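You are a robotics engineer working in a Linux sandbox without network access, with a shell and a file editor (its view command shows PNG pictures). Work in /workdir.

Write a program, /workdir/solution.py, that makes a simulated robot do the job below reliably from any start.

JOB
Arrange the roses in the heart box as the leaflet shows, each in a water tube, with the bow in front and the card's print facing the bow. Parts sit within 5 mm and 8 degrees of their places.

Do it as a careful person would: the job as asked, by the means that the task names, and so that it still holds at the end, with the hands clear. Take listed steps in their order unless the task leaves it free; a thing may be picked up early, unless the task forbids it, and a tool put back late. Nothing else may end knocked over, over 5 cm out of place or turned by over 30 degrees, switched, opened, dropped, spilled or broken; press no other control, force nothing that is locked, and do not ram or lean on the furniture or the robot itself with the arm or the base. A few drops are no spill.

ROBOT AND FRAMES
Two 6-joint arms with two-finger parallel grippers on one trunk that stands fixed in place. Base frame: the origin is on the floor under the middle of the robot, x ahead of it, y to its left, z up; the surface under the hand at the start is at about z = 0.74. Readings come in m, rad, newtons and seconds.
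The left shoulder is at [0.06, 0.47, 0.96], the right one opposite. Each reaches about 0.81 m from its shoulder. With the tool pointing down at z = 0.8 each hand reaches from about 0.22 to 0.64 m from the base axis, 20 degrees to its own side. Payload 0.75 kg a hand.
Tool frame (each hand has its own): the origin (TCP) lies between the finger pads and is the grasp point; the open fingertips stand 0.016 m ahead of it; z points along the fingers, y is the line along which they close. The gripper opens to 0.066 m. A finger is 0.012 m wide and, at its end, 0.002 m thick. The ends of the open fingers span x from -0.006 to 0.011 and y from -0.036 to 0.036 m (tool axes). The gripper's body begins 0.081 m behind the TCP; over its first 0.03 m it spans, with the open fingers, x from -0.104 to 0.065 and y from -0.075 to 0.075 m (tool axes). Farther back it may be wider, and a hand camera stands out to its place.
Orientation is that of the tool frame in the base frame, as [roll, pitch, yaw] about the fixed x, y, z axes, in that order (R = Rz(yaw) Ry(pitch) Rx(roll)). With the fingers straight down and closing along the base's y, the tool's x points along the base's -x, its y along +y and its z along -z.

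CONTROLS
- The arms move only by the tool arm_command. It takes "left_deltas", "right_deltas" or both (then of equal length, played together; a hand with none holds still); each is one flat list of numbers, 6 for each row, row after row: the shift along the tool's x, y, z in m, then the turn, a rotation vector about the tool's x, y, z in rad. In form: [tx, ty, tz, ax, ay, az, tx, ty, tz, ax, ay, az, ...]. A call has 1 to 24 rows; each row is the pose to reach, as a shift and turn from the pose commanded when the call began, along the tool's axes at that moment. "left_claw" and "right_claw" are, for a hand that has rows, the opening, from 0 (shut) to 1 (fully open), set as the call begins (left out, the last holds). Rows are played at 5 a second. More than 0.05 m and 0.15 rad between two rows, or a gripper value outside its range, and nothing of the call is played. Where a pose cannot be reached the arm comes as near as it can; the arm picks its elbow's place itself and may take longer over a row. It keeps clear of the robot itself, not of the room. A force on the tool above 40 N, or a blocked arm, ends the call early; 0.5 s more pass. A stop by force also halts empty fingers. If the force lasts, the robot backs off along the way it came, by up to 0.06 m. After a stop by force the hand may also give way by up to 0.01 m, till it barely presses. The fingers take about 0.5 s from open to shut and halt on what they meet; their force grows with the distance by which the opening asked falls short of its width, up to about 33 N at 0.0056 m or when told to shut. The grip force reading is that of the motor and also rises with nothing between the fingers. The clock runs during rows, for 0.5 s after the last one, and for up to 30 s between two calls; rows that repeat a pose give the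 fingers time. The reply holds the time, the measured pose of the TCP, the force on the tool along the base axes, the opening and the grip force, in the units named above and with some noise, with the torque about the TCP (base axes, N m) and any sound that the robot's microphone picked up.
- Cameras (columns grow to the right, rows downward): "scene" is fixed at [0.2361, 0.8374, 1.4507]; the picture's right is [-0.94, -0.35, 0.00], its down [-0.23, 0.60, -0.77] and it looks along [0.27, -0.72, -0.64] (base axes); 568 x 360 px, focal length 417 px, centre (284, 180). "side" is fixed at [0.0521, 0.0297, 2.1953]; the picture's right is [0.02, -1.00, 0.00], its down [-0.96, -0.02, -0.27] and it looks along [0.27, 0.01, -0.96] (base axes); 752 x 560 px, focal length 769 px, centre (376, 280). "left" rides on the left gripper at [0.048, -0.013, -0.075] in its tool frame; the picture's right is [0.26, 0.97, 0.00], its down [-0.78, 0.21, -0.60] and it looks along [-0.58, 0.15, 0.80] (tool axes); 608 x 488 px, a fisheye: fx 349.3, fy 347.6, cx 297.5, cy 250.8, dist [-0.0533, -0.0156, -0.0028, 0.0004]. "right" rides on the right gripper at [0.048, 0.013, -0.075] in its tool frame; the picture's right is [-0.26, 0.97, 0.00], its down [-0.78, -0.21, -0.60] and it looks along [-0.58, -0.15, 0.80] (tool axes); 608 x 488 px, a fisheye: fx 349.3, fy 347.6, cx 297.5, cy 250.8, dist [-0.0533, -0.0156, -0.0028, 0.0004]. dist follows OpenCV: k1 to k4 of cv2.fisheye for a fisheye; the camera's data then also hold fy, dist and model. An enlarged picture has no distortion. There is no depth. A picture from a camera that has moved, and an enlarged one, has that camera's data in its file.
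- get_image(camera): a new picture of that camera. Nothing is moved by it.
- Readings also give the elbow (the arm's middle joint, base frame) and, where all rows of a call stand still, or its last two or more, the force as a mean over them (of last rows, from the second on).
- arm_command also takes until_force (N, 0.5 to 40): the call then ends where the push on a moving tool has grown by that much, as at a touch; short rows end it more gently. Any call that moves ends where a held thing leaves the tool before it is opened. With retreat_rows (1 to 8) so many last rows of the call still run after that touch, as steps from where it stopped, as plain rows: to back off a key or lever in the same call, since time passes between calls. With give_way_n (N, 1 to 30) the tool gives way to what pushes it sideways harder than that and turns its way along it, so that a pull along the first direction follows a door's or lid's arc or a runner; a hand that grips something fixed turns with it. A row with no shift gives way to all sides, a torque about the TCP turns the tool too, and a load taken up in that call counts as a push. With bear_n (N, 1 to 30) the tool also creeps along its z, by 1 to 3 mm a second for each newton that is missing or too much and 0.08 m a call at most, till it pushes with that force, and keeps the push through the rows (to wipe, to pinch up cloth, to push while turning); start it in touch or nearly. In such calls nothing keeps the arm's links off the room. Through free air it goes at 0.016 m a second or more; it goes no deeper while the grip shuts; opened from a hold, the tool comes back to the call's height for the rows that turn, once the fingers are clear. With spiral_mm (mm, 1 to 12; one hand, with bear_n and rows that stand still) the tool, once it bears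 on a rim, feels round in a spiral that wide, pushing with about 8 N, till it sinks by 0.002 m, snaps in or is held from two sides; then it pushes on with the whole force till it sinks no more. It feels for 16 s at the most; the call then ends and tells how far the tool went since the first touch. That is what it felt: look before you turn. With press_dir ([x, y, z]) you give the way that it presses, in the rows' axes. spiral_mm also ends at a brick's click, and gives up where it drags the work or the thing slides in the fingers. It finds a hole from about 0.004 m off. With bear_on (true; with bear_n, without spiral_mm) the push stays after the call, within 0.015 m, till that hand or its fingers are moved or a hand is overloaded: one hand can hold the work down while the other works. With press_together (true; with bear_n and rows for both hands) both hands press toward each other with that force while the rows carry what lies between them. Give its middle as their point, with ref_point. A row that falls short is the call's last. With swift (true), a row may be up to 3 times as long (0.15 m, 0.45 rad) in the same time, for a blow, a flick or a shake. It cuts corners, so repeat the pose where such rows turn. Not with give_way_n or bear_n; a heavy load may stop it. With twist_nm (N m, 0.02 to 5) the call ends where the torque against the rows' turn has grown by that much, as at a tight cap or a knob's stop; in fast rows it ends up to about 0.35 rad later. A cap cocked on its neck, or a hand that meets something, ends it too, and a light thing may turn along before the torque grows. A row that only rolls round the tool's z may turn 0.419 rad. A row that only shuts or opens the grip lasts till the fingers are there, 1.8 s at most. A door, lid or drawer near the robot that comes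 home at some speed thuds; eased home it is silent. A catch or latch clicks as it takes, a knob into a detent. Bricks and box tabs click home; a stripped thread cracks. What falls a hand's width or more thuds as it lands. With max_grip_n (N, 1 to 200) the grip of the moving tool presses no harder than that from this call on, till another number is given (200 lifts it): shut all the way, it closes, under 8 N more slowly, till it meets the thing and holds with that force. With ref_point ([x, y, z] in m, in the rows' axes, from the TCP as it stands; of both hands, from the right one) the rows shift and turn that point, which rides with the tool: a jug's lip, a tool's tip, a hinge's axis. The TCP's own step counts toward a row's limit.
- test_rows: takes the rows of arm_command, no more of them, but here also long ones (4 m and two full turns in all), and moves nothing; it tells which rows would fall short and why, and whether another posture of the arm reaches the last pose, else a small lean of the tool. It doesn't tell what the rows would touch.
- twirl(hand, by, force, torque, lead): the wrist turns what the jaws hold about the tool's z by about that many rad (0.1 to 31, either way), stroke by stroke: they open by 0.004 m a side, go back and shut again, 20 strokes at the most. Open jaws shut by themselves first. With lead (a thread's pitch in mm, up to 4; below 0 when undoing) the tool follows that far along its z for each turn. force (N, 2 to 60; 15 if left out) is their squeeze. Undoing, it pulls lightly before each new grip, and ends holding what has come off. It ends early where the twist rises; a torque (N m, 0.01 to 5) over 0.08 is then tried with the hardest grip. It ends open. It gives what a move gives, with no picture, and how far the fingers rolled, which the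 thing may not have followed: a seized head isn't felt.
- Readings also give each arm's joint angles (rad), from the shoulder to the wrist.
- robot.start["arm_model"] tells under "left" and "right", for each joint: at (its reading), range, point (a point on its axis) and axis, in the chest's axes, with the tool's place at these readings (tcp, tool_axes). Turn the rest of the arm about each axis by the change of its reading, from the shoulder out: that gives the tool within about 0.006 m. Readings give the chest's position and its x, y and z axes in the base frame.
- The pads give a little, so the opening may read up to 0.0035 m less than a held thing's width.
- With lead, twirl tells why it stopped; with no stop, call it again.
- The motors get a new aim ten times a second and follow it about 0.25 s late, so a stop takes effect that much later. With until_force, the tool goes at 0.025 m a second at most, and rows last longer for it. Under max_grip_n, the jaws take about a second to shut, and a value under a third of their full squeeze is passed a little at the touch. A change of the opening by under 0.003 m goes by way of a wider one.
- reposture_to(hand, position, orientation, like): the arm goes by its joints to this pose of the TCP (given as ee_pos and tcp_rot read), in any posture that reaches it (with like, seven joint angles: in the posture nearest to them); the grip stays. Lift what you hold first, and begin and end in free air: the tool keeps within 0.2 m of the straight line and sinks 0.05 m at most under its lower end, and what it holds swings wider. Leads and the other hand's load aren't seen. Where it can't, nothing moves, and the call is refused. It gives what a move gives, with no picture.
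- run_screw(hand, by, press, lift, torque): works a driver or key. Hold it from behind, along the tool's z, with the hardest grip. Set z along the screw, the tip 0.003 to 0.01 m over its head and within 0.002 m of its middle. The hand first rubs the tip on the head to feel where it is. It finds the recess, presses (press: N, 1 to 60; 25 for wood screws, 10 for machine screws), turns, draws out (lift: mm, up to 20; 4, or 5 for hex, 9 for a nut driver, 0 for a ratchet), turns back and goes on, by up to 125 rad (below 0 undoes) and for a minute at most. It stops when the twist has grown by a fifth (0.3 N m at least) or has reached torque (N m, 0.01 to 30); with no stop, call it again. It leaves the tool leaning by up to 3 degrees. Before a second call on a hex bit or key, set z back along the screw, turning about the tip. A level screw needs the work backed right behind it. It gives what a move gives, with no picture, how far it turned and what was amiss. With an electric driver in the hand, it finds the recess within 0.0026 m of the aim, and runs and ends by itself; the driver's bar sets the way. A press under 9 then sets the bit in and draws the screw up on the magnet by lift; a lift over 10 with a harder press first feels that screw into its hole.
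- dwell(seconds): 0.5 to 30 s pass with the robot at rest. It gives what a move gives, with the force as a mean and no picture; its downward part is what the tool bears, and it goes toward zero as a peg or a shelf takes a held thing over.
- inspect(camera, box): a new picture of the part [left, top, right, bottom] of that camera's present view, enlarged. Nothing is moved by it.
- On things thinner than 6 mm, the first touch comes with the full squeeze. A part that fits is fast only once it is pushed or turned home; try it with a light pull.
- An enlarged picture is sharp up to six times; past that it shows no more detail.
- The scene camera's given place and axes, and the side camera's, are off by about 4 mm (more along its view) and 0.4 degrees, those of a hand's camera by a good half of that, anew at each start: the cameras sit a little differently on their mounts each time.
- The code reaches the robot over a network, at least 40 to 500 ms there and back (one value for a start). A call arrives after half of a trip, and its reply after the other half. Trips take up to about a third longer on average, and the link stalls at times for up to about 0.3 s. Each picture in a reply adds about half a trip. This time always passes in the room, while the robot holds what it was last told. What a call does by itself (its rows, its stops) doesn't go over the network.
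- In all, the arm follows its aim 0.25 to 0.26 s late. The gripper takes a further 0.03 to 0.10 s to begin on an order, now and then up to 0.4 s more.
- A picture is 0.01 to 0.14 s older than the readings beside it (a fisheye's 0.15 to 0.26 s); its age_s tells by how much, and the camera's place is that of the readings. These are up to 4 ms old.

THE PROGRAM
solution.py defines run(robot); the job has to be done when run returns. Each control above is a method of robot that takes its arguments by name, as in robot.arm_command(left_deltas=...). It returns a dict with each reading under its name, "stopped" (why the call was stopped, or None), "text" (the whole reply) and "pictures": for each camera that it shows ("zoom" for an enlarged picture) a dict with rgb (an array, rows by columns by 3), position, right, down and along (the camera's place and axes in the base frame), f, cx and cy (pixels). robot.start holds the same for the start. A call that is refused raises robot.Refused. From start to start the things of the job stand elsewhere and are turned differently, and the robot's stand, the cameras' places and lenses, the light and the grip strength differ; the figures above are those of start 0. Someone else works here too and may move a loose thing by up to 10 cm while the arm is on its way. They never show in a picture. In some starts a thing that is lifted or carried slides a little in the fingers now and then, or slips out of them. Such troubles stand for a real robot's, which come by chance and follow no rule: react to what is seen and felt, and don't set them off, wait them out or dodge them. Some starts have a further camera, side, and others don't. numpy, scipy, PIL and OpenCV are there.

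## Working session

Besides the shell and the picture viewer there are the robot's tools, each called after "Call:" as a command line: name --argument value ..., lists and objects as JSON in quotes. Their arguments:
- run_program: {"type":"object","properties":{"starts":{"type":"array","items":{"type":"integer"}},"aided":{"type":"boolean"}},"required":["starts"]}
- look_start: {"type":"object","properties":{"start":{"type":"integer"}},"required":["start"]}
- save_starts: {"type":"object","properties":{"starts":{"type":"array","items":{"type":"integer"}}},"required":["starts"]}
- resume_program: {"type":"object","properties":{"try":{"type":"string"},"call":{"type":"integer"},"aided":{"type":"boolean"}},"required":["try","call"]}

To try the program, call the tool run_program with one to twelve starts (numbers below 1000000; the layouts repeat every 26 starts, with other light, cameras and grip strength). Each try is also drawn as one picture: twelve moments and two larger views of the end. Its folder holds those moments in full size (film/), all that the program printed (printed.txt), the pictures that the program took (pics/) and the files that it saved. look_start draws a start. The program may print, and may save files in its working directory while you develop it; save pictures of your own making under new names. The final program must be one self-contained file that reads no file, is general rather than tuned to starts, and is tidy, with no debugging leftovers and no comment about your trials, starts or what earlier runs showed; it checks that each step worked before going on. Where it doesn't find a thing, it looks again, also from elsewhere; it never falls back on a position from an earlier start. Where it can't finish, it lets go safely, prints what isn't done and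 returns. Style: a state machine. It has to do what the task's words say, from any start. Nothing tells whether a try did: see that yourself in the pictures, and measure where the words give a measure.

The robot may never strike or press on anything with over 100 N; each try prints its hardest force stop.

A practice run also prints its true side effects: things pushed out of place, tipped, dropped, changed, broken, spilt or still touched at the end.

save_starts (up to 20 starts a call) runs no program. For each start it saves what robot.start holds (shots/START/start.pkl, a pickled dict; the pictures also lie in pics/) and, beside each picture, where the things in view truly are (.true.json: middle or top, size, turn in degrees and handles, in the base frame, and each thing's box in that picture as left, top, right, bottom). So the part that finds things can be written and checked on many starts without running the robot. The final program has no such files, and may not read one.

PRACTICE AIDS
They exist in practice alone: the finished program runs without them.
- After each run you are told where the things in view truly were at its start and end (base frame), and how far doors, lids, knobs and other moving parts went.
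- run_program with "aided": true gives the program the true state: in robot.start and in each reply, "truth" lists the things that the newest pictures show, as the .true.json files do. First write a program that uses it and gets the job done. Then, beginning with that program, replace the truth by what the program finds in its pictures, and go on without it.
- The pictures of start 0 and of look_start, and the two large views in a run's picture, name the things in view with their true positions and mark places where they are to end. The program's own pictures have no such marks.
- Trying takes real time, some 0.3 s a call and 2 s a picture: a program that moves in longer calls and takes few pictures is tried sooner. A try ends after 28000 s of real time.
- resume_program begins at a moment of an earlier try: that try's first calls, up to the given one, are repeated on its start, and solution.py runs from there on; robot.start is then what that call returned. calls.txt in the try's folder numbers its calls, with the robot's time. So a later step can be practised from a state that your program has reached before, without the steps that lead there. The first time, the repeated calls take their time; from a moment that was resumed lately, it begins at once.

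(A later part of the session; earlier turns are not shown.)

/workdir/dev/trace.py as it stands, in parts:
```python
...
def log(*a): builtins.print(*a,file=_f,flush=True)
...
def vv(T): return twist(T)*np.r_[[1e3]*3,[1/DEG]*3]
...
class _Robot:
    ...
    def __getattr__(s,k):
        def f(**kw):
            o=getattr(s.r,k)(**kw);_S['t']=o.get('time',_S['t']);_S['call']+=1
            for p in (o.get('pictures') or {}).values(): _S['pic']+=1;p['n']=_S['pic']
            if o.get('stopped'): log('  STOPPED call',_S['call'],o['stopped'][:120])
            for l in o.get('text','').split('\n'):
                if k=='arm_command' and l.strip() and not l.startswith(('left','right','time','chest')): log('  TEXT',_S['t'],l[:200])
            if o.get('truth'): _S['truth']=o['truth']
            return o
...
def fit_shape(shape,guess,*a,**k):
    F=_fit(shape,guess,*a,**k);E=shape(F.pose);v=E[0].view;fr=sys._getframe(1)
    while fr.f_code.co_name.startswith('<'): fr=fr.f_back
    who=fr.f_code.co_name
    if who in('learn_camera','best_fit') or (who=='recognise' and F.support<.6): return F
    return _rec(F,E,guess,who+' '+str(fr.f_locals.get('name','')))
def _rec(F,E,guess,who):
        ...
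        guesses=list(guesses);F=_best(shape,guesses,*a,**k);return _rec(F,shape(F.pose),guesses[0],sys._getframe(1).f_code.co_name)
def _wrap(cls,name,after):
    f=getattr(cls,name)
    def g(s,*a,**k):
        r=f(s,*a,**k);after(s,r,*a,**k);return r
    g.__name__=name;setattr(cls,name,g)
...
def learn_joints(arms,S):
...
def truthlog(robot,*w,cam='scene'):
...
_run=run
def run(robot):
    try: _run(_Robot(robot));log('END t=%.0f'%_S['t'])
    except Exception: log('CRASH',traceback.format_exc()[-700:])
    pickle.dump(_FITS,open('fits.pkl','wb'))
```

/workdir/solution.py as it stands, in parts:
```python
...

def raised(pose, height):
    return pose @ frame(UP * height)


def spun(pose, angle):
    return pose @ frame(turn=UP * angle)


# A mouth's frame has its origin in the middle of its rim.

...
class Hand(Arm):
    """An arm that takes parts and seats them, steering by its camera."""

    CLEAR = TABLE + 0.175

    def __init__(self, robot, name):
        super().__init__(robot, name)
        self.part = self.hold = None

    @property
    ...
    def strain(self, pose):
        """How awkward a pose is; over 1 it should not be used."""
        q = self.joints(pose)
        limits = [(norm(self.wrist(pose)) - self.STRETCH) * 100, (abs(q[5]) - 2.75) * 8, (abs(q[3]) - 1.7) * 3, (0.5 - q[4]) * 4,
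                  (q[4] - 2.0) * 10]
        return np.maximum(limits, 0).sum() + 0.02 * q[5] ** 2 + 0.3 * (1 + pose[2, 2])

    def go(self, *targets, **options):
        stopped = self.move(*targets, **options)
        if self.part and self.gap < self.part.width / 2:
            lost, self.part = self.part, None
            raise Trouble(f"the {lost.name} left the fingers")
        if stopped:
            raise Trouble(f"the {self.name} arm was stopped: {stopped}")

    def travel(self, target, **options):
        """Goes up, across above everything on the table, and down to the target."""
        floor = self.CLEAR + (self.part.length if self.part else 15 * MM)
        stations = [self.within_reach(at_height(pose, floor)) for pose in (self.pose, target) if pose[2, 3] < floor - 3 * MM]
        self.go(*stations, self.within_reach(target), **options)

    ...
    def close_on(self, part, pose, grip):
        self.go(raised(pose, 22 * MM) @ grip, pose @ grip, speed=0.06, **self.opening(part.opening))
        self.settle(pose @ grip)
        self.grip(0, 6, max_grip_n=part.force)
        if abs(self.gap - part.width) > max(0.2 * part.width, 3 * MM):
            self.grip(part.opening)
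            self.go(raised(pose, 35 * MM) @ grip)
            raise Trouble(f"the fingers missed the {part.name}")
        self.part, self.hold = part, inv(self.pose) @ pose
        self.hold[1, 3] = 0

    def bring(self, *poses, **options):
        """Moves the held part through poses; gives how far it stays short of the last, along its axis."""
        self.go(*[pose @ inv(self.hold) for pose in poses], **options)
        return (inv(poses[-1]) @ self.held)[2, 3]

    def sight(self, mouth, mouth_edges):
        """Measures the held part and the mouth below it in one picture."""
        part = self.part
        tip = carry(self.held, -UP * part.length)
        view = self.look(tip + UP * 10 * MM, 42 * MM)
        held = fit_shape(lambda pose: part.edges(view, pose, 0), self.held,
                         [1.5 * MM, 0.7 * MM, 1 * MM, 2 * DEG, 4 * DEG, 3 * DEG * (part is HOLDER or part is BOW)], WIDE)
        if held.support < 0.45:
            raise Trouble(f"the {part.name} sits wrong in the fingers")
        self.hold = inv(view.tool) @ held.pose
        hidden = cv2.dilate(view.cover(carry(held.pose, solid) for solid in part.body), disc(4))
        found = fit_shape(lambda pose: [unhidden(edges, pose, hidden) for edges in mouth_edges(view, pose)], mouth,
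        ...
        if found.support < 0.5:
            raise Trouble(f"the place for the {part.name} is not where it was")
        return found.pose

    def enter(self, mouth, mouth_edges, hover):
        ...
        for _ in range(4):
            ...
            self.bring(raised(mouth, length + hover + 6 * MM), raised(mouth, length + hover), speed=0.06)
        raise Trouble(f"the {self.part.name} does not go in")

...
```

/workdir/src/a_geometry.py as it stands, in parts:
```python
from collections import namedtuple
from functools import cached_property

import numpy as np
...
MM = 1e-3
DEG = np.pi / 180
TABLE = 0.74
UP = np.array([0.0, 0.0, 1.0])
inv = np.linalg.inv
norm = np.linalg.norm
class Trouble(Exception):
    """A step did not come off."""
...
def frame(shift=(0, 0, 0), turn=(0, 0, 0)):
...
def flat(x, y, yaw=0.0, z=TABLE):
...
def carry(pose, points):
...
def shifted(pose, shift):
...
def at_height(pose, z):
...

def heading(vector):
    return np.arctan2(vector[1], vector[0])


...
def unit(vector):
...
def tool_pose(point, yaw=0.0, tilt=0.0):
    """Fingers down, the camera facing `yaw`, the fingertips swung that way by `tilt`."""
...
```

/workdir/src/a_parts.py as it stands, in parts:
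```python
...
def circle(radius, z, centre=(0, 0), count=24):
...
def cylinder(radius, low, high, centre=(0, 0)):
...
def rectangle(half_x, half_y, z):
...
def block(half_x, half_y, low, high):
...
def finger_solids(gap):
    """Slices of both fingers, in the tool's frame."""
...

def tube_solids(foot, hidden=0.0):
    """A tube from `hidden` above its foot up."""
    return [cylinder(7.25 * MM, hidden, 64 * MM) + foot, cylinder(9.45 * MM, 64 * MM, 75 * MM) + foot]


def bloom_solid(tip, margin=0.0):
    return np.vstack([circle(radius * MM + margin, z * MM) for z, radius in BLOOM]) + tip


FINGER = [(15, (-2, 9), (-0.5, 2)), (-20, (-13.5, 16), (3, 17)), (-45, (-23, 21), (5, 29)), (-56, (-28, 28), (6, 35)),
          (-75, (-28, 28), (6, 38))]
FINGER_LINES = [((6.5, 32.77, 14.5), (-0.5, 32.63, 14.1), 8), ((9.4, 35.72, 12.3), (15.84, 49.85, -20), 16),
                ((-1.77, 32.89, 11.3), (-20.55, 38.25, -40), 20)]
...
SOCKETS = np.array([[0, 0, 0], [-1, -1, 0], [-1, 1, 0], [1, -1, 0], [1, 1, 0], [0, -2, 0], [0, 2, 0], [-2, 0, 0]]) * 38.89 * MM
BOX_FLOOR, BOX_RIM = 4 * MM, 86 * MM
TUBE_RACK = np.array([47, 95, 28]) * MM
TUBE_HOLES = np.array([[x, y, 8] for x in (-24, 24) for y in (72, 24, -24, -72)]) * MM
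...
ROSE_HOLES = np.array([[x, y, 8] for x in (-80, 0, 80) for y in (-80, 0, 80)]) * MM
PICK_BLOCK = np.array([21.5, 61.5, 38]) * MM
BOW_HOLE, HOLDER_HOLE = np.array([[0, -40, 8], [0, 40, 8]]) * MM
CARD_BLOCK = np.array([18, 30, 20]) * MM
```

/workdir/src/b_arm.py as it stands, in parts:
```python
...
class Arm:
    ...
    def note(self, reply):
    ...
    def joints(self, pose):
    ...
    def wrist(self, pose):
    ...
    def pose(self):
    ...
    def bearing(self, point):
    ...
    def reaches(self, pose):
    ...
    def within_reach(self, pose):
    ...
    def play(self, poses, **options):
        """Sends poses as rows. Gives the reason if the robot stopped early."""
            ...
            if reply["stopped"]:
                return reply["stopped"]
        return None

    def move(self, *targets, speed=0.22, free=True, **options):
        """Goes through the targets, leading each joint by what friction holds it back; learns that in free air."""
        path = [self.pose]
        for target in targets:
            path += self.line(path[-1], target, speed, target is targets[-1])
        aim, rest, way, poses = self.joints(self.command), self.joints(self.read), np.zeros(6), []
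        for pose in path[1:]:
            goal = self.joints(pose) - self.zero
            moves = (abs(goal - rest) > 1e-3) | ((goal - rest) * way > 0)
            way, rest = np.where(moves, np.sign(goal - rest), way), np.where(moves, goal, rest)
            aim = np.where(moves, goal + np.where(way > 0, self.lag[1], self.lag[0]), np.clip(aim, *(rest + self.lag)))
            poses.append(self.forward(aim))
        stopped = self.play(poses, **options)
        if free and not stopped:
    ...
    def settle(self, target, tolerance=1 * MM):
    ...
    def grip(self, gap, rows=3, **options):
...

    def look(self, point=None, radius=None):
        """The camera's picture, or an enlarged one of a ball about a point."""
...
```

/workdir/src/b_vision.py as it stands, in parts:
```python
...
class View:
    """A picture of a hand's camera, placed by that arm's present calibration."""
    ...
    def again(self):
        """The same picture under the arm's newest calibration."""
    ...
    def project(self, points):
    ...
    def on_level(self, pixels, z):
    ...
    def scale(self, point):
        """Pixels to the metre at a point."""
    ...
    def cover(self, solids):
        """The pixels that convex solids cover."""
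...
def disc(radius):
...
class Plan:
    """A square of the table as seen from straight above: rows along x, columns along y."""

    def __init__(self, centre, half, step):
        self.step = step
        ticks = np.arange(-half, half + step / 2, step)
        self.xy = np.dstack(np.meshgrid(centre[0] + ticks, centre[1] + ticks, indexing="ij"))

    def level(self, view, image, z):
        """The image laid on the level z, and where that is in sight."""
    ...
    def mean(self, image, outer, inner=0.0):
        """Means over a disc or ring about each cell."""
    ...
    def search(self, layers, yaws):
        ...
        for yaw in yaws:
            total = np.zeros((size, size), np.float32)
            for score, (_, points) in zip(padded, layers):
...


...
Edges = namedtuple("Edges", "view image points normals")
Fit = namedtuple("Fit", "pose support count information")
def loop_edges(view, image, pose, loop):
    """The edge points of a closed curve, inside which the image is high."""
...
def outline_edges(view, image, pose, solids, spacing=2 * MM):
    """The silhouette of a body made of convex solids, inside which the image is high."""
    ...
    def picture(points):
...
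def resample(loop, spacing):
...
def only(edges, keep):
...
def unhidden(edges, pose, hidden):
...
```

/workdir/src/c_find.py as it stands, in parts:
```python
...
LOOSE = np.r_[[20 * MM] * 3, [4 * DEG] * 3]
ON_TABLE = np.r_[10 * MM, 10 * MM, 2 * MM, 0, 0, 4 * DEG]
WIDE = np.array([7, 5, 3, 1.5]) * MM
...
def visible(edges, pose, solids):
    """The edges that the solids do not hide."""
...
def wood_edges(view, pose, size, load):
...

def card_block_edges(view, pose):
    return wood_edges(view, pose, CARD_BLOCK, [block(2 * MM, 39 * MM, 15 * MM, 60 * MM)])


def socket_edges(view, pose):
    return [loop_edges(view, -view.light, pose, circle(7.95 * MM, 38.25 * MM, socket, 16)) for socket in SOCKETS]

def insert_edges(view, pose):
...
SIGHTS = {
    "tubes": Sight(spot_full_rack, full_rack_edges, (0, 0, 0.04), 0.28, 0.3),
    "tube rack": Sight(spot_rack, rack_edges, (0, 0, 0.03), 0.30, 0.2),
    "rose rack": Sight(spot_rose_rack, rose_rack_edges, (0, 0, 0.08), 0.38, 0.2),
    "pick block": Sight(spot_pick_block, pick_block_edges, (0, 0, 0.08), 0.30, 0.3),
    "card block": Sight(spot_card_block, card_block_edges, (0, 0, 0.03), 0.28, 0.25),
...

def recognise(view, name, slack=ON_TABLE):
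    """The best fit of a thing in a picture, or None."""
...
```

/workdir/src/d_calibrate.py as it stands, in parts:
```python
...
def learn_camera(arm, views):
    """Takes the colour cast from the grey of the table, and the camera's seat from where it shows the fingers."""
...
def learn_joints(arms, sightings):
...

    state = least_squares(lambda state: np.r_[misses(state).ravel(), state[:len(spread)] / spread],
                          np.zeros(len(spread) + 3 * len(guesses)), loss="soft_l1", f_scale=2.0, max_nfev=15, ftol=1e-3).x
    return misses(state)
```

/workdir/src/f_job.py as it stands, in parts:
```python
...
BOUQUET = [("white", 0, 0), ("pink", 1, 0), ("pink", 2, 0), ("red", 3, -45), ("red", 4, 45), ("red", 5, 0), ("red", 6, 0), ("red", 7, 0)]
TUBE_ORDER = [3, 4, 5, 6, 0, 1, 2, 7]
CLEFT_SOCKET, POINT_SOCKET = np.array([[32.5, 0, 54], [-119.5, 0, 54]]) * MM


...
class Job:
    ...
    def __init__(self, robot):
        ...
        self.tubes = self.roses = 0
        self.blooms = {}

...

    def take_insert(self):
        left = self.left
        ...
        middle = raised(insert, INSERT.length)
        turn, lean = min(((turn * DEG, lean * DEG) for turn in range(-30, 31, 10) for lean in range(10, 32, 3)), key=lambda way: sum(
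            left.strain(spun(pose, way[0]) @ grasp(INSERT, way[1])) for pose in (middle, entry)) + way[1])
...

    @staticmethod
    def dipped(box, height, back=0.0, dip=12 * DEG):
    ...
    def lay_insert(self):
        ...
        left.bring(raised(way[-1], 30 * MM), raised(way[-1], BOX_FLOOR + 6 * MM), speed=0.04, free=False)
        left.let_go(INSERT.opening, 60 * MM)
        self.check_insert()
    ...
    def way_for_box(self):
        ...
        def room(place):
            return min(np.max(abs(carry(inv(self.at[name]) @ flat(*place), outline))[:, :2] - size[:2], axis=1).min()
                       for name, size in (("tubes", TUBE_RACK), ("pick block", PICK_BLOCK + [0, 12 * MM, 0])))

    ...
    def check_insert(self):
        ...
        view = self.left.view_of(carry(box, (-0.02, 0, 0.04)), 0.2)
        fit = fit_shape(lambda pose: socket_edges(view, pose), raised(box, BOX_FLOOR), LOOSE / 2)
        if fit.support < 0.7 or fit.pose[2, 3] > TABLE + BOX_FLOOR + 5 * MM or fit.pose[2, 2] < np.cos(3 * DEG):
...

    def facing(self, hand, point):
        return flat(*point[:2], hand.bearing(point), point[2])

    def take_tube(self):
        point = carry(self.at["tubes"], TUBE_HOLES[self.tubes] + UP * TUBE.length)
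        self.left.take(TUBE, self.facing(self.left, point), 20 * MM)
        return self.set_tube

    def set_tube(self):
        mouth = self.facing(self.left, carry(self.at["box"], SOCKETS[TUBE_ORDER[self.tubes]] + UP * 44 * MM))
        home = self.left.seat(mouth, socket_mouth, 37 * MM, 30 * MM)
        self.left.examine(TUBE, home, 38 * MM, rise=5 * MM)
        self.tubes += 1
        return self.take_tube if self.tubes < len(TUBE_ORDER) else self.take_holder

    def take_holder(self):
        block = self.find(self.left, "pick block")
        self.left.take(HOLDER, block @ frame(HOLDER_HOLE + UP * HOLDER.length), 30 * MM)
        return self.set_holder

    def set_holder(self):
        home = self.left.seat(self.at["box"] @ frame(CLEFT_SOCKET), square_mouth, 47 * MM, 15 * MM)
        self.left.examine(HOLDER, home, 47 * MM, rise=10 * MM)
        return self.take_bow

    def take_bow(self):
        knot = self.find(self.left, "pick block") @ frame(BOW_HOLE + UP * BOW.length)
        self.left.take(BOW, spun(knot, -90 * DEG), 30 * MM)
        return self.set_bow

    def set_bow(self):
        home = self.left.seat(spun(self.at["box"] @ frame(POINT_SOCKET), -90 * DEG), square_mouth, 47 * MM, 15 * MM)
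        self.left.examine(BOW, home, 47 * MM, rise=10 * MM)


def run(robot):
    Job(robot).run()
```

View /workdir/out/a.png

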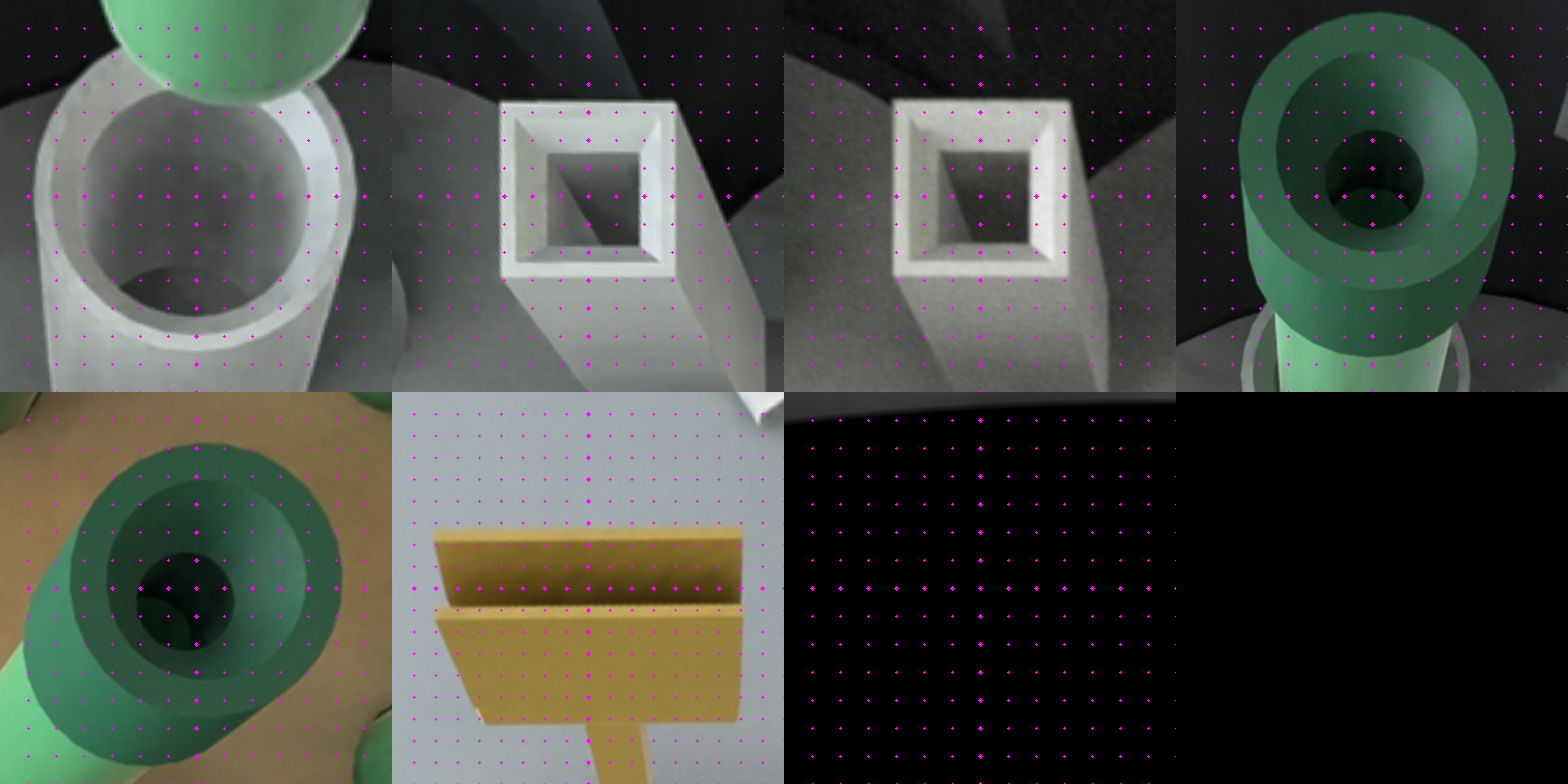

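```bash
cd /workdir
python3 - <<'E'
def sub(p,*pairs):
    s=open(p).read()
    for a,b in zip(pairs[::2],pairs[1::2]):
        assert a in s,(p,a);s=s.replace(a,b)
    open(p,'w').write(s)
open('dev/ed.py','w').write('''def sub(p,*pairs):
    p='/workdir/'+p;s=open(p).read()
    for a,b in zip(pairs[::2],pairs[1::2]):
        assert s.count(a)==1,(p,s.count(a),a);s=s.replace(a,b)
    open(p,'w').write(s)
def cut(p,a,b,new):
    "replace from a up to (not including) b"
    p='/workdir/'+p;s=open(p).read();assert s.count(a)==1,(p,s.count(a),a);i=s.index(a);j=s.index(b,i+1) if b else len(s)
    open(p,'w').write(s[:i]+new+s[j:])
''')
exec(open('dev/ed.py').read())
sub('src/a_geometry.py','from functools import cached_property\n','from dataclasses import dataclass\nfrom functools import cached_property\nfrom itertools import product\nfrom typing import Callable\n',
'def heading(vector):','''def raised(pose, height):
    return pose @ frame(UP * height)


def spun(pose, angle):
    return pose @ frame(turn=UP * angle)


def heading(vector):''')
cut('src/a_parts.py','def tube_solids','def bloom_solid','''def tube_solids(foot, hidden=0.0):
    """A tube from `hidden` above its foot up."""
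    body = cylinder(7.6 * MM, max(hidden, 5 * MM), 65 * MM)
    return [np.vstack([circle(5 * MM, hidden), body]) + foot, cylinder(9.65 * MM, 65 * MM, 75 * MM) + foot]


def stick_solid(length, hidden=0.0):
    """A pick's pointed stick, hanging from the origin."""
    return np.vstack([rectangle(MM, MM, hidden - length), block(3 * MM, 3 * MM, max(hidden, 5 * MM) - length, 0)])


''')
sub('src/a_parts.py','CARD_BLOCK = np.array([18, 30, 20]) * MM','''CARD_BLOCK = np.array([18, 30, 20]) * MM
CARD_SOLID, CARD_MIDDLE = block(0.6 * MM, 37.5 * MM, -25 * MM, 25 * MM), 33 * MM''',
'BOX_FLOOR, BOX_RIM = 4 * MM, 86 * MM','''CLEFT_SOCKET, POINT_SOCKET = np.array([[32.5, 0, 54], [-119.5, 0, 54]]) * MM
BOX_FLOOR, SOCKET_RIM, CAP_TOP, BOX_RIM = 4 * MM, 44 * MM, 82 * MM, 86 * MM''')
cut('src/b_arm.py','    def look(',None,'''    def look(self, points=None, margin=15 * MM):
        """The camera's picture, or an enlarged one of some points."""
        if points is None:
            return View(self, self.robot.get_image(camera=self.name)["pictures"][self.name])
        whole = View(self, self.camera, self.read)
        pixels = whole.project(np.array(points))
        half = np.clip(np.ptp(pixels, axis=0).max() / 2 + margin * whole.scale(np.mean(points, 0)), 45, 240)
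        centre = np.clip((pixels.min(0) + pixels.max(0)) / 2, half, whole.size - half)
        box = [int(edge) for edge in np.r_[centre - half, centre + half]]
        return View(self, self.robot.inspect(camera=self.name, box=box)["pictures"]["zoom"])
''')
sub('src/b_arm.py','''                return reply["stopped"]
        return None
''','''                return reply["stopped"]
            if "out of reach" in reply["text"]:
                return self.regain()
        return None

    def regain(self):
        """Gives the arm a known command and its usual posture again after it fell short."""
        self.command = self.read
        try:
            self.note(self.robot.reposture_to(hand=self.name, position=self.read[:3, 3].tolist(),
                                              orientation=Rotation.from_matrix(self.read[:3, :3]).as_euler("xyz").tolist(),
                                              like=np.insert(self.joints(self.read), 2, 0).tolist()))
        except self.robot.Refused as refusal:
            return f"out of reach; {refusal}"
        return "out of reach"
''')
open('src/b_vision.py','a').write('''

def best_fit(shape, guesses, slack, **options):
    """The best supported fit from several guesses; a plainly good one ends the search."""
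    fits = []
    for guess in guesses:
        fits.append(fit_shape(shape, guess, slack, **options))
        if fits[-1].support > 0.85:
            break
    return max(fits, key=lambda fit: fit.support * min(fit.count, 20))


def around(pose, step):
    return [pose] + [pose @ frame(shift) for shift in circle(step, 0, count=6)]
''')
sub('src/c_find.py','circle(7.95 * MM, 38.25 * MM, socket, 16)','circle(7.95 * MM, 37.8 * MM, socket, 16)',
'''def card_block_edges(view, pose):
    return wood_edges(view, pose, CARD_BLOCK, [block(2 * MM, 39 * MM, 15 * MM, 60 * MM)])
''','''def card_block_edges(view, pose):
    card = outline_edges(view, view.colour, pose, [CARD_SOLID + UP * CARD_MIDDLE], 3 * MM)
    return wood_edges(view, pose, CARD_BLOCK, [block(2 * MM, 39 * MM, 15 * MM, 60 * MM)]) + [only(card, card.points[:, 2] > CARD_BLOCK[2])]
''')
cut('src/c_find.py','def recognise',None,'''def recognise(view, name, slack=ON_TABLE, near=None):
    """The best fit of a thing in a picture, or None."""
    sight = SIGHTS[name]
    plan = Plan(view.on_level(view.centre * [1, 0.7], TABLE), 0.27, 3 * MM) if near is None else Plan(near, 0.27, 3 * MM, 0.14)
    fits = [fit_shape(lambda pose: sight.edges(view, pose), guess, slack, WIDE)
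            for score, guess in sight.spot(view, plan) if score > sight.score]
    return max((fit for fit in fits if fit.support > 0.55 and fit.count > 30), key=lambda fit: fit.support, default=None)
''')
sub('src/b_vision.py','''    def __init__(self, centre, half, step):
        self.step = step
''','''    def __init__(self, centre, half, step, reach=np.inf):
        self.step = step
''','''centre[1] + ticks, indexing="ij"))
''','''centre[1] + ticks, indexing="ij"))
        self.beyond = norm(self.xy - centre[:2], axis=2) > reach
''','total = np.zeros((size, size), np.float32)','total = np.float32(-1e3) * self.beyond')
sub('src/d_calibrate.py','''    state = least_squares(lambda state: np.r_[misses(state).ravel(), state[:len(spread)] / spread],
                          np.zeros(len(spread) + 3 * len(guesses)), loss="soft_l1", f_scale=2.0, max_nfev=15, ftol=1e-3).x
''','''    state = np.zeros(len(spread) + 3 * len(guesses))
    for loss in ("linear", "soft_l1"):
        state = least_squares(lambda state: np.r_[misses(state).ravel(), state[:len(spread)] / spread], state,
                              loss=loss, f_scale=2.0, x_scale=0.01, max_nfev=30, ftol=1e-4).x
''')
E
cat > src/c_small.py <<'E'
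# ---------------------------------------------------------------- the parts that the fingers take

@dataclass
class Part:
    """A part's frame has z up its length; `edges` gives its outline from some height above its tip up."""
    name: str
    length: float  # from the origin down to the tip
    width: float  # between the fingers
    body: list
    edges: Callable = None
    play: tuple = (1.5, 0.7, 1.5, 2, 3, 0)  # how far it may sit off in the fingers, in mm and degrees
    ahead: float = 4 * MM  # of the tool's origin, where it is gripped
    lean: float = 15 * DEG
    force: float = 25

    @property
    def opening(self):
        return self.width + 19 * MM

    def grasp(self, turn=0.0, lean=None, point=(0, 0, 0)):
        """The tool's pose in the part's frame."""
        return tool_pose(point, turn, self.lean if lean is None else lean) @ frame((-2.5 * MM, 0, -self.ahead))

    def ends(self, pose, hidden=0.0):
        return carry(pose, [UP * 8 * MM, UP * (hidden - self.length)])


def slack(*sizes):
    """Three shifts in mm and three turns in degrees."""
    return np.multiply(sizes, [MM] * 3 + [DEG] * 3)


def tube_edges(view, pose, hidden):
    top = loop_edges(view, view.colour, pose, circle(9.65 * MM, 75 * MM - TUBE.length))
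    return [outline_edges(view, view.green, pose, tube_solids(-UP * TUBE.length, hidden), 1.5 * MM), top]


def stalk_edges(view, pose, hidden):
    outline = outline_edges(view, view.yellow, pose, [cylinder(3 * MM, hidden - ROSE.length, 77 * MM - ROSE.length)], MM)
    return visible([outline], pose, [bloom_solid(-UP * ROSE.length, 3 * MM)])


def holder_edges(view, pose, hidden):
    return [outline_edges(view, view.yellow, pose, [stick_solid(HOLDER.length, hidden), CLIP], 1.5 * MM)]


def bow_edges(view, pose, hidden):
    outline = outline_edges(view, view.yellow, pose, [stick_solid(BOW.length, hidden)], 1.2 * MM)
    return visible([outline], pose, [block(36 * MM, 9 * MM, -11 * MM, 9 * MM), block(20 * MM, 7 * MM, -30 * MM, 0)])


def card_edges(view, pose, hidden):
    outline = outline_edges(view, view.colour, pose, [CARD_SOLID], 1.5 * MM)
    return [only(outline, outline.points[:, 2] > hidden - CARD.length - MM)]


CLIP = np.vstack([rectangle(3 * MM, 14 * MM, -10 * MM), rectangle(4.1 * MM, 14 * MM, 10 * MM)])
INSERT = Part("insert", 33 * MM, 23 * MM, [], ahead=6 * MM, force=200)
TUBE = Part("tube", 69 * MM, 19 * MM, tube_solids(-UP * 69 * MM), tube_edges, ahead=2 * MM)
HOLDER = Part("card holder", 135 * MM, 27 * MM, [stick_solid(135 * MM), CLIP], holder_edges, (1.5, 0.7, 1.5, 2, 3, 3), 5 * MM)
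BOW = Part("bow", 103 * MM, 13 * MM, [stick_solid(103 * MM)], bow_edges, (1.5, 0.7, 1, 2, 3, 2), 7 * MM, 22 * DEG)
ROSE = Part("rose", 109 * MM, 47 * MM, [cylinder(3 * MM, -109 * MM, 0), bloom_solid(-UP * 109 * MM, 2 * MM)], stalk_edges,
            (1.5, 1.5, 1, 3, 3, 0), force=8)
CARD = Part("card", 25 * MM, 1.3 * MM, [CARD_SOLID], card_edges, (0.7, 2, 2, 3, 1, 1))


# A mouth's frame has its origin in the middle of its rim.

def socket_mouth(view, pose):
    return [loop_edges(view, -view.light, pose, circle(8 * MM, -2.5 * MM, count=40))]


def square_mouth(view, pose):
    hole = loop_edges(view, -view.light, pose, resample(rectangle(3.3 * MM, 3.3 * MM, -2 * MM), 0.6 * MM))
    return [hole, loop_edges(view, view.colour, pose, resample(rectangle(6.25 * MM, 6.25 * MM, 0), 2.5 * MM))]


def rack_mouth(view, pose):
    return [loop_edges(view, -view.light, pose, circle(8 * MM, 0, count=40))]


def cap_mouth(view, pose):
    outline = outline_edges(view, view.green, pose, tube_solids(-UP * 75 * MM, 50 * MM), 1.5 * MM)
    return [only(outline, outline.points[:, 2] > -24 * MM), loop_edges(view, -view.light, pose, circle(3.4 * MM, -4 * MM, count=16))]


def clip_mouth(view, pose):
    return [outline_edges(view, view.yellow, pose, [CLIP - UP * 10 * MM], MM)]


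# How a part goes into a mouth: how far above it is steered, how deep it is let go, and how deep it comes to rest.
Seat = namedtuple("Seat", "edges hover release depth")
SOCKET = Seat(socket_mouth, 30 * MM, 20 * MM, 37 * MM)
SQUARE = Seat(square_mouth, 18 * MM, 25 * MM, 47 * MM)
CAP = Seat(cap_mouth, 25 * MM, 55 * MM, 72 * MM)
RACK_HOLE = Seat(rack_mouth, 25 * MM, 16 * MM, 20 * MM)
SLOT = Seat(clip_mouth, 25 * MM, 16 * MM, 16 * MM)
E
cat > src/e_hand.py <<'E'
# ---------------------------------------------------------------- taking and seating parts

class Hand(Arm):
    """An arm that takes parts and seats them, steering by its camera."""

    CLEAR = TABLE + 0.175

    def __init__(self, robot, name):
        super().__init__(robot, name)
        self.part = self.hold = None

    @property
    def held(self):
        return self.pose @ self.hold

    def strain(self, pose):
        """How awkward a pose is; over 1 it should not be used."""
        q = self.joints(pose)
        limits = [(norm(self.wrist(pose)) - self.STRETCH) * 100, (abs(q[5]) - 2.75) * 8, (abs(q[3]) - 1.7) * 3, (0.55 - q[4]) * 4,
                  (q[4] - 2.0) * 10]
        return np.maximum(limits, 0).sum() + 0.02 * q[5] ** 2 + 0.3 * (1 + pose[2, 2])

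    def easiest_grasp(self, part, poses, turns, leans):
        """The grasp with the least strain at all the part's poses."""
        grasps = [part.grasp(turn * DEG, lean * DEG) for turn, lean in product(turns, leans)]
        return min(grasps, key=lambda grasp: sum(self.strain(pose @ grasp) for pose in poses))

    def facing(self, point):
        return flat(*point[:2], self.bearing(point), point[2])

    def go(self, *targets, **options):
        stopped = self.move(*targets, **options)
        if self.part and (self.gap < self.part.width / 2 - MM or "left the tool" in str(stopped)):
            lost, self.part = self.part, None
            raise Trouble(f"the {lost.name} left the fingers")
        if stopped:
            raise Trouble(f"the {self.name} arm was stopped: {stopped}")

    def travel(self, target, **options):
        """Goes up, across above everything on the table, and down to the target."""
        floor = self.CLEAR + (self.part.length if self.part else 15 * MM)
        stations = [self.within_reach(at_height(pose, floor)) for pose in (self.pose, target) if pose[2, 3] < floor - 3 * MM]
        self.go(*stations, self.within_reach(target), **options)

    def park(self):
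        side = np.sign(self.shoulder[1])
        self.travel(tool_pose((0.36, 0.38 * side, 1.03), -0.3 * side))

    def vantage(self, point, distance, turn=0.0, tilt=0.0):
        """A pose from which the camera sees a point between the open fingers, or clear of what they hold."""
        seat = self.given_mount[:3, 3]
        spot = seat + distance * unit(np.array([45 if self.part else 15, 0, 15]) * MM - seat)
        poses = [tool_pose(point, self.bearing(point) + turn, tilt + more * DEG) @ frame(-spot) for more in range(0, 42, 2)]
        return next((pose for pose in poses if self.reaches(pose)), poses[-1])

    def view_of(self, point, distance, turn=0.0, tilt=0.0, margin=None):
        self.travel(self.vantage(point, distance, turn, tilt), **({} if self.part else self.opening(self.SPAN)))
        return self.look([point], margin) if margin else self.look()

    def approach(self, part, pose, grasp):
        self.travel(raised(pose, 35 * MM) @ grasp, **self.opening(max(part.opening, 40 * MM)))

    def examine(self, part, pose, hidden, rises=(0,)):
        """Fits a part that stands in a hole, in a close picture."""
        view = self.look(part.ends(pose, hidden), 25 * MM)
        guesses = [raised(guess, rise) for guess in around(pose, 7 * MM) for rise in rises]
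        fit = best_fit(lambda pose: part.edges(view, pose, hidden), guesses, slack(4, 4, 4 if len(rises) > 1 else 0.3, 0, 0, part.play[5]))
        if fit.support < 0.55:
            raise Trouble(f"the {part.name} is not where it should be")
        return fit.pose

    def take(self, part, pose, grasp, draw):
        """Comes down on a part, grips it and draws it out."""
        self.go(raised(pose, 22 * MM) @ grasp, pose @ grasp, speed=0.06, **self.opening(part.opening))
        self.close_on(part, pose, grasp)
        self.go(self.within_reach(raised(pose, draw) @ grasp), speed=0.06, free=False)

    def close_on(self, part, pose, grasp):
        self.settle(pose @ grasp, 1.2 * MM)
        self.grip(0, 6, max_grip_n=part.force)
        if abs(self.gap - part.width) > max(0.22 * part.width, 3 * MM):
            self.grip(part.opening)
            raise Trouble(f"the fingers missed the {part.name}")
        self.part, self.hold = part, inv(self.pose) @ pose
        self.hold[1, 3] = 0

    def bring(self, *poses, **options):
        """Moves the held part through poses; gives how far it stays short of the last, along its axis."""
        self.go(*[pose @ inv(self.hold) for pose in poses], **options)
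        return (inv(poses[-1]) @ self.held)[2, 3]

    def sight(self, mouth, seat, screens):
        """Measures the held part and the mouth below it in one picture."""
        part = self.part
        view = self.look(np.vstack([carry(self.held, part.body[0]), mouth[:3, 3]]))
        swung = [self.held @ frame(turn=(0, angle * DEG, 0)) for angle in (0, -4, 4, -8, 8, -13, 13)]
        held = best_fit(lambda pose: part.edges(view, pose, 0), swung, slack(*part.play))
        if held.support < 0.45:
            raise Trouble(f"the {part.name} sits wrong in the fingers")
        self.hold = inv(view.tool) @ held.pose
        hidden = cv2.dilate(view.cover([carry(held.pose, solid) for solid in part.body] + screens), disc(4))
        found = best_fit(lambda pose: [unhidden(edges, pose, hidden) for edges in seat.edges(view, pose)], around(mouth, 7 * MM),
                         slack(4, 4, 0, 0, 0, 0))
        if found.support < 0.55:
            raise Trouble(f"the place for the {part.name} is not where it was")
        return found.pose

    def enter(self, mouth, seat, screens=()):
        """Steers the held part's tip into a mouth; gives the part's pose with its tip at the rim."""
        length = self.part.length
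        self.travel(raised(mouth, length + seat.hover) @ inv(self.hold))
        for _ in range(6):
            mouth = self.sight(mouth, seat, list(screens))
            rim = raised(mouth, length)
            if norm(carry(inv(mouth) @ self.held, -UP * length)[:2]) < 5 * MM:
                self.bring(raised(rim, 9 * MM), raised(rim, 4 * MM), speed=0.05)
                self.settle(raised(rim, 4 * MM) @ inv(self.hold))
                if self.bring(raised(rim, -11 * MM), speed=0.025, free=False) < 5 * MM:
                    return rim
            self.bring(raised(rim, seat.hover + 6 * MM), raised(rim, seat.hover), speed=0.06)
        raise Trouble(f"the {self.part.name} does not go in")

    def let_go(self, gap, way):
        self.part = None
        self.grip(gap, 4)
        self.go(self.within_reach(shifted(self.pose, way)), speed=0.08)

    def seat(self, mouth, seat, screens=()):
        """Puts the held part into a mouth and lets go; gives where it should now stand."""
        rim = self.enter(mouth, seat, screens)
        self.bring(raised(rim, -seat.release), speed=0.04, free=False)
        self.let_go(self.gap + 11 * MM, UP * 30 * MM)
        return raised(rim, -seat.depth)
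E
python3 - <<'E'
exec(open('/workdir/dev/ed.py').read())
p='src/f_job.py'
sub(p,'CLEFT_SOCKET, POINT_SOCKET = np.array([[32.5, 0, 54], [-119.5, 0, 54]]) * MM\n','''STATIONS = [(0.36, 0.46), (0.36, 0.32), (0.26, 0.24), (0.24, 0.10), (0.40, 0.14), (0.46, 0.28), (0.30, 0.0), (0.22, 0.38), (0.42, 0.60)]
RELAY_PIVOT = 18 * MM


def leaning(pivot, tilt=31 * DEG):
    """A rose that leans in a hole of the tube rack, along the x of a frame in the middle of that hole."""
    return raised(pivot @ frame(turn=(0, tilt, 0)), ROSE.length - 10 * MM)
''')
cut(p,'        self.blooms = {}','    def take_insert','''        self.relay = None

    def run(self):
        state = self.survey
        troubles = 0
        while state and troubles < 6:
            try:
                state = state()
            except Trouble:
                troubles += 1
                if not self.left.part and not self.right.part and "over" not in state.__name__:
                    state = getattr(self, "take_" + state.__name__.split("_")[-1], state)

    # ------------------------------------------------------------ looking

    def station_views(self, hand, stations):
        for x, y in stations:
            point = np.array([x, y * np.sign(hand.shoulder[1]), 1.06])
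            hand.travel(tool_pose(point, hand.bearing(point) / 2), **({} if hand.part else hand.opening(hand.SPAN)))
            yield hand.look()

    def sweep(self, hand):
        views = list(self.station_views(hand, STATIONS[:5]))
        learn_camera(hand, views)
        return [view.again() for view in views]

    def search(self, hand, name, views=()):
        """Looks for a thing in the given pictures, then all over this hand's side of the table."""
        fits = [recognise(view, name, LOOSE) for view in views]
        more = (recognise(view, name, LOOSE) for view in self.station_views(hand, STATIONS[2:] + STATIONS[:2]))
        for fit in chain(sorted(filter(None, fits), key=lambda fit: -fit.support ** 2 * fit.count), filter(None, more)):
            if self.confirm(hand, name, level(fit.pose), LOOSE):
                return self.at[name]
        raise Trouble(f"the {name} is not to be seen")

    def confirm(self, hand, name, place, slack=ON_TABLE, turn=0.0, shift=0.0):
        """Looks for a thing about a place, and notes where it is."""
        sight = SIGHTS[name]
        for _ in range(2):
            point = carry(place, sight.middle) + [0, shift, 0]
            self.view = hand.view_of(point, sight.distance + abs(shift), turn)
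            fit = recognise(self.view, name, slack, place[:3, 3])
            if not fit:
                return False
            place, shift = level(fit.pose), 0.0
            if norm(carry(place, sight.middle) - point) < 0.05:
                self.at[name] = place
                return True
        return False

    def find(self, hand, name):
        """Looks for a thing about where it last was, from one side after another, and then everywhere."""
        if name in self.at:
            for turn, shift in ((0, 0), (20, 0.07), (-20, -0.07)):
                if self.confirm(hand, name, self.at[name], turn=turn * DEG, shift=shift):
                    return self.at[name]
        return self.search(hand, name)

    def sightings(self, hand, name, stations):
        """Sees a thing in full from several sides."""
        for nearness, turn, tilt in stations:
            view = hand.view_of(carry(self.at[name], SIGHTS[name].middle), SIGHTS[name].distance * nearness, turn * DEG, tilt * DEG)
            fit = recognise(view, name, LOOSE)
            if fit and fit.support > 0.75:
                yield name, view, inv(view.tool) @ fit.pose

    # ------------------------------------------------------------ states

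    def survey(self):
        left, right = self.left, self.right
        right.park()
        views = self.sweep(left)
        self.search(left, "box", views)
        self.search(left, "tubes", views)
        seen = list(self.sightings(left, "tubes", [(0.9, 30, 0), (0.7, 0, 15), (0.7, -35, -5)]))
        self.search(left, "pick block", views)
        self.search(left, "insert", views)
        seen += self.sightings(left, "insert", [(0.85, -30, 0), (0.7, 30, -5), (0.7, 0, 12)])
        left.park()
        self.search(right, "rose rack", self.sweep(right))
        seen += self.sightings(right, "tubes", [(0.9, -30, 0), (0.7, 0, 15), (0.7, 35, -5)])
        right.park()
        misses = learn_joints([left, right], seen)
        if np.sqrt(np.mean(misses ** 2)) > 2.5:
            raise Trouble("the pictures of the table do not agree")
        self.at.update({name: level(view.again().tool @ local) for name, view, local in seen})
        self.at["tube rack"] = self.at["tubes"]
        return self.take_insert

''')
sub('src/a_geometry.py','import product','import chain, product')
cut(p,'        turn, lean = min(','    @staticmethod','''        grasp = left.easiest_grasp(INSERT, [middle, entry], range(-30, 31, 10), range(10, 32, 3))
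        left.travel(raised(middle, 60 * MM) @ grasp)
        view = left.look()
        fit = best_fit(lambda pose: insert_edges(view, pose), around(insert, 7 * MM), ON_TABLE)
        if fit.support < 0.75:
            raise Trouble("the insert is not where it was")
        left.take(INSERT, raised(fit.pose, INSERT.length), grasp, 0.05)
        left.hold = raised(left.hold, -INSERT.length)
        left.go(left.within_reach(shifted(left.pose, UP * 0.12)), speed=0.12)
        return self.lay_insert

''')
sub(p,'left.let_go(INSERT.opening, 60 * MM)','left.let_go(INSERT.opening, UP * 60 * MM)','(("tubes", TUBE_RACK)','(("tube rack", TUBE_RACK)',
'fit = fit_shape(lambda pose: socket_edges(view, pose), raised(box, BOX_FLOOR), LOOSE / 2)','fit = best_fit(lambda pose: socket_edges(view, pose), around(raised(box, BOX_FLOOR), 7 * MM), LOOSE / 2)')
cut(p,'    def facing(','def run(robot)','''    def take_tube(self):
        left = self.left
        tube = left.facing(carry(self.at["tube rack"], TUBE_HOLES[self.tubes] + UP * TUBE.length))
        left.approach(TUBE, tube, TUBE.grasp())
        left.take(TUBE, left.examine(TUBE, tube, 20 * MM), TUBE.grasp(), 26 * MM)
        return self.set_tube

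    def set_tube(self):
        left = self.left
        home = left.seat(left.facing(carry(self.at["box"], SOCKETS[TUBE_ORDER[self.tubes]] + UP * SOCKET_RIM)), SOCKET)
        left.examine(TUBE, home, SOCKET.depth, (0, 10 * MM, 20 * MM))
        self.tubes += 1
        return self.take_tube if self.tubes < len(TUBE_ORDER) else self.take_holder

    def take_holder(self):
        left = self.left
        holder = self.find(left, "pick block") @ frame(HOLDER_HOLE + UP * HOLDER.length)
        left.approach(HOLDER, holder, HOLDER.grasp())
        left.take(HOLDER, left.examine(HOLDER, holder, 28 * MM), HOLDER.grasp(), 36 * MM)
        return self.set_holder

    def set_holder(self):
        home = self.left.seat(self.at["box"] @ frame(CLEFT_SOCKET), SQUARE)
        self.left.examine(HOLDER, home, SQUARE.depth, (0, 10 * MM, 20 * MM))
        return self.take_rose

    def take_rose(self):
        right, colour = self.right, BOUQUET[self.roses][0]
        self.left.park()
        rack = self.find(right, "rose rack")
        heads = [head for head in carry(rack, ROSE_HOLES + UP * ROSE.length) if bloom_colour(self.view, head + UP * 8 * MM) == colour]
        if not heads:
            raise Trouble(f"no {colour} rose is to be seen")
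        rose = right.facing(min(heads, key=lambda head: norm(head - right.shoulder)))
        grasp = right.easiest_grasp(ROSE, [raised(rose, 25 * MM)], [0], range(18, 50, 2))
        right.approach(ROSE, rose, grasp)
        if bloom_colour(right.look([rose[:3, 3]], 50 * MM), carry(rose, UP * 8 * MM)) != colour:
            raise Trouble(f"the {colour} rose is not where it was")
        right.take(ROSE, rose, grasp, 46 * MM)
        return self.pass_rose

    def relay_grasp(self, rose):
        return self.left.easiest_grasp(ROSE, [rose, raised(rose, 35 * MM)], range(0, 360, 20), [18])

    def pass_rose(self):
        """Stands the rose in the emptied tube rack, which both hands reach."""
        left, right = self.left, self.right

        def strain(pivot):
            rose = leaning(pivot)
            own = [raised(leaning(pivot, 8 * DEG), 45 * MM), leaning(pivot, 24 * DEG)]
            return sum(right.strain(pose @ inv(right.hold @ turn)) for pose in own) + left.strain(rose @ self.relay_grasp(rose))

        turn = spun(np.eye(4), np.pi)
        holes = carry(self.at["tube rack"], TUBE_HOLES * [1, 1, 0] + UP * RELAY_PIVOT)
        pivot = min((spun(right.facing(hole), np.pi + angle * DEG) for hole in holes for angle in (-45, -20, 0)), key=strain)
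        mouth = spun(at_height(pivot, TABLE + TUBE_RACK[2]), np.pi)
        rim = right.enter(mouth, RACK_HOLE)
        pivot = shifted(pivot, (rim - mouth)[:3, 3] * [1, 1, 0])
        right.bring(raised(rim, -16 * MM), shifted(leaning(pivot, 24 * DEG), UP * 1.5 * MM) @ turn, speed=0.05, free=False)
        right.let_go(right.SPAN, leaning(pivot)[:3, 2] * 50 * MM)
        right.park()
        self.relay = inv(self.at["tube rack"]) @ pivot
        return self.take_over_rose

    def take_over_rose(self):
        left, pivot = self.left, self.at["tube rack"] @ self.relay
        view = left.view_of(carry(leaning(pivot), -UP * 50 * MM), 0.2, margin=70 * MM)

        def edges(pose):
            local, mouth = leaning(np.eye(4)), raised(np.eye(4), TUBE_RACK[2] - RELAY_PIVOT)
            hole = visible(rack_mouth(view, pose @ mouth), pose @ mouth, [carry(inv(mouth) @ local, ROSE.body[0])])
            return ([part._replace(points=carry(local, part.points)) for part in stalk_edges(view, pose @ local, 24 * MM)]
                    + [part._replace(points=carry(mouth, part.points)) for part in hole])

        fit = best_fit(edges, [spun(pivot, angle * DEG) for angle in sorted(range(-180, 180, 15), key=abs)], slack(3, 3, 0, 0, 1, 15))
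        if fit.support < 0.6:
            raise Trouble("the rose does not stand in the tube rack")
        rose = leaning(fit.pose)
        grasp = self.relay_grasp(rose)
        left.approach(ROSE, rose, grasp)
        left.look([rose[:3, 3]], 50 * MM)
        left.take(ROSE, rose, grasp, 30 * MM)
        return self.set_rose

    def set_rose(self):
        left, box = self.left, self.at["box"]
        colour, socket, turn = BOUQUET[self.roses]
        screens = [carry(box, bloom_solid(SOCKETS[other] + UP * (CAP_TOP - CAP.depth), 3 * MM)) for _, other, _ in BOUQUET[:self.roses]]
        mouth = spun(box @ frame(SOCKETS[socket] + UP * CAP_TOP), turn * DEG + heading(inv(left.hold)[:3, 1]) * -1 + 90 * DEG)
        home = left.seat(mouth, CAP, screens)
        bloom_colour(left.look([home[:3, 3]], 50 * MM), carry(home, UP * 8 * MM))
        self.roses += 1
        return self.take_rose if self.roses < len(BOUQUET) else self.take_bow

    def take_bow(self):
        left = self.left
        bow = spun(self.find(left, "pick block") @ frame(BOW_HOLE + UP * BOW.length), -90 * DEG)
        left.approach(BOW, bow, BOW.grasp())
        left.take(BOW, bow, BOW.grasp(), 36 * MM)
        return self.set_bow

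    def set_bow(self):
        left = self.left
        home = left.seat(spun(self.at["box"] @ frame(POINT_SOCKET), -90 * DEG), SQUARE)
        left.view_of(home[:3, 3], 0.18, margin=60 * MM)
        return self.take_card

    def see_card(self, view, guess, hidden, play):
        fit = best_fit(lambda pose: card_edges(view, pose, hidden), around(guess, 7 * MM), play)
        if fit.support < 0.55:
            raise Trouble("the card is not where it should be")
        return fit.pose

    def take_card(self):
        right = self.right
        self.left.park()
        card = raised(self.find(right, "card block"), CARD_MIDDLE)
        view = right.view_of(card[:3, 3], 0.18, heading(card[:, 0]) - right.bearing(card[:3, 3]), 10 * DEG, 55 * MM)
        card = self.see_card(view, card, 12 * MM, slack(3, 3, 0.3, 0, 1, 4))
        grasp = CARD.grasp(90 * DEG, 42 * DEG, np.array([0, -28, 16]) * MM)
        right.approach(CARD, card, grasp)
        card = self.see_card(right.look(carry(card, CARD_SOLID)), card, 12 * MM, slack(2, 2, 0.3, 0, 0.5, 2))
        right.take(CARD, card, grasp, 25 * MM)
        return self.pass_card

    def pass_card(self):
        left, right = self.left, self.right
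        card = flat(0.33, 0.0, 0.0, 0.99)
        right.travel(card @ inv(right.hold))
        right.look(carry(right.held, CARD_SOLID))
        grasp = CARD.grasp(-90 * DEG, 52 * DEG, np.array([0, 28, 16]) * MM)
        card = right.held
        left.travel(shifted(card @ grasp @ frame((0, 0, -0.06)), (-0.05, 0, 0)), **left.opening(left.SPAN))
        first = left.look(carry(card, CARD_SOLID), 25 * MM)
        left.go(card @ grasp @ frame((0, 0, -0.05)), speed=0.1)
        views = [first, left.look(carry(card, CARD_SOLID), 25 * MM)]
        fingers = [carry(inv(right.hold), solid) for solid in finger_solids(right.gap)]
        fit = best_fit(lambda pose: [edges for view in views for edges in visible(card_edges(view, pose, 0), pose, fingers)],
                       around(card, 7 * MM), slack(6, 6, 6, 3, 2, 2))
        if fit.support < 0.55:
            raise Trouble("the card is not in the right hand")
        card = fit.pose
        left.go(card @ grasp @ frame((0, 0, -0.035)), card @ grasp, speed=0.05, **left.opening(CARD.opening))
        left.close_on(CARD, card, grasp)
        right.let_go(CARD.opening, -right.pose[:3, 2] * 60 * MM)
        right.park()
        return self.set_card

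    def set_card(self):
        left = self.left
        home = left.seat(self.at["box"] @ frame(CLEFT_SOCKET + UP * (HOLDER.length + 10 * MM - SQUARE.depth)), SLOT)
        view = left.view_of(home[:3, 3], 0.2, tilt=15 * DEG, margin=55 * MM)
        self.see_card(view, home, 16 * MM, slack(3, 3, 3, 4, 4, 4))
        self.find(left, "box")
        left.park()


''')
sub('src/a_parts.py','[[0, -40, 8], [0, 40, 8]]','[[0, -40, 10], [0, 40, 10]]')
sub('dev/trace.py',"or (who=='recognise' and F.support<.6)","or (who=='recognise' and F.support<.45)","if k=='arm_command' and l.strip() and not l.startswith(('left','right','time','chest'))","if k in('arm_command','reposture_to') and l.strip() and not l.startswith(('left_','right_','time','chest')) and 'joints allow' not in l",
"def _wrap(cls","""_bc=bloom_colour
def bloom_colour(view,point):
    c=_bc(view,point)
    if view.lens is None: _rec(Fit(frame(point),0,0,0),[Edges(view,0,circle(.025,-.003),0)],frame(point),'bloom %s'%c)
    return c
def _wrap(cls""")
E
cat > dev/h1.py <<'E'
def HOOK(job,name,r):
    if name in('set_rose',): truthlog(job.left.robot,'rose',cam='left')
    if name in('set_holder','set_card'): truthlog(job.left.robot,'',cam='left')
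    if name in('pass_rose',): truthlog(job.left.robot,'rose',cam='side');log(vv(leaning(job.at['tube rack']@job.relay)@frame((0,0,-.0475))))
    return r
E
dev/mk.sh dev/trace.py dev/h1.py; python3 -m pyflakes solution.py 2>&1 | head
```

```text
python3.13: No module named pyflakes
```

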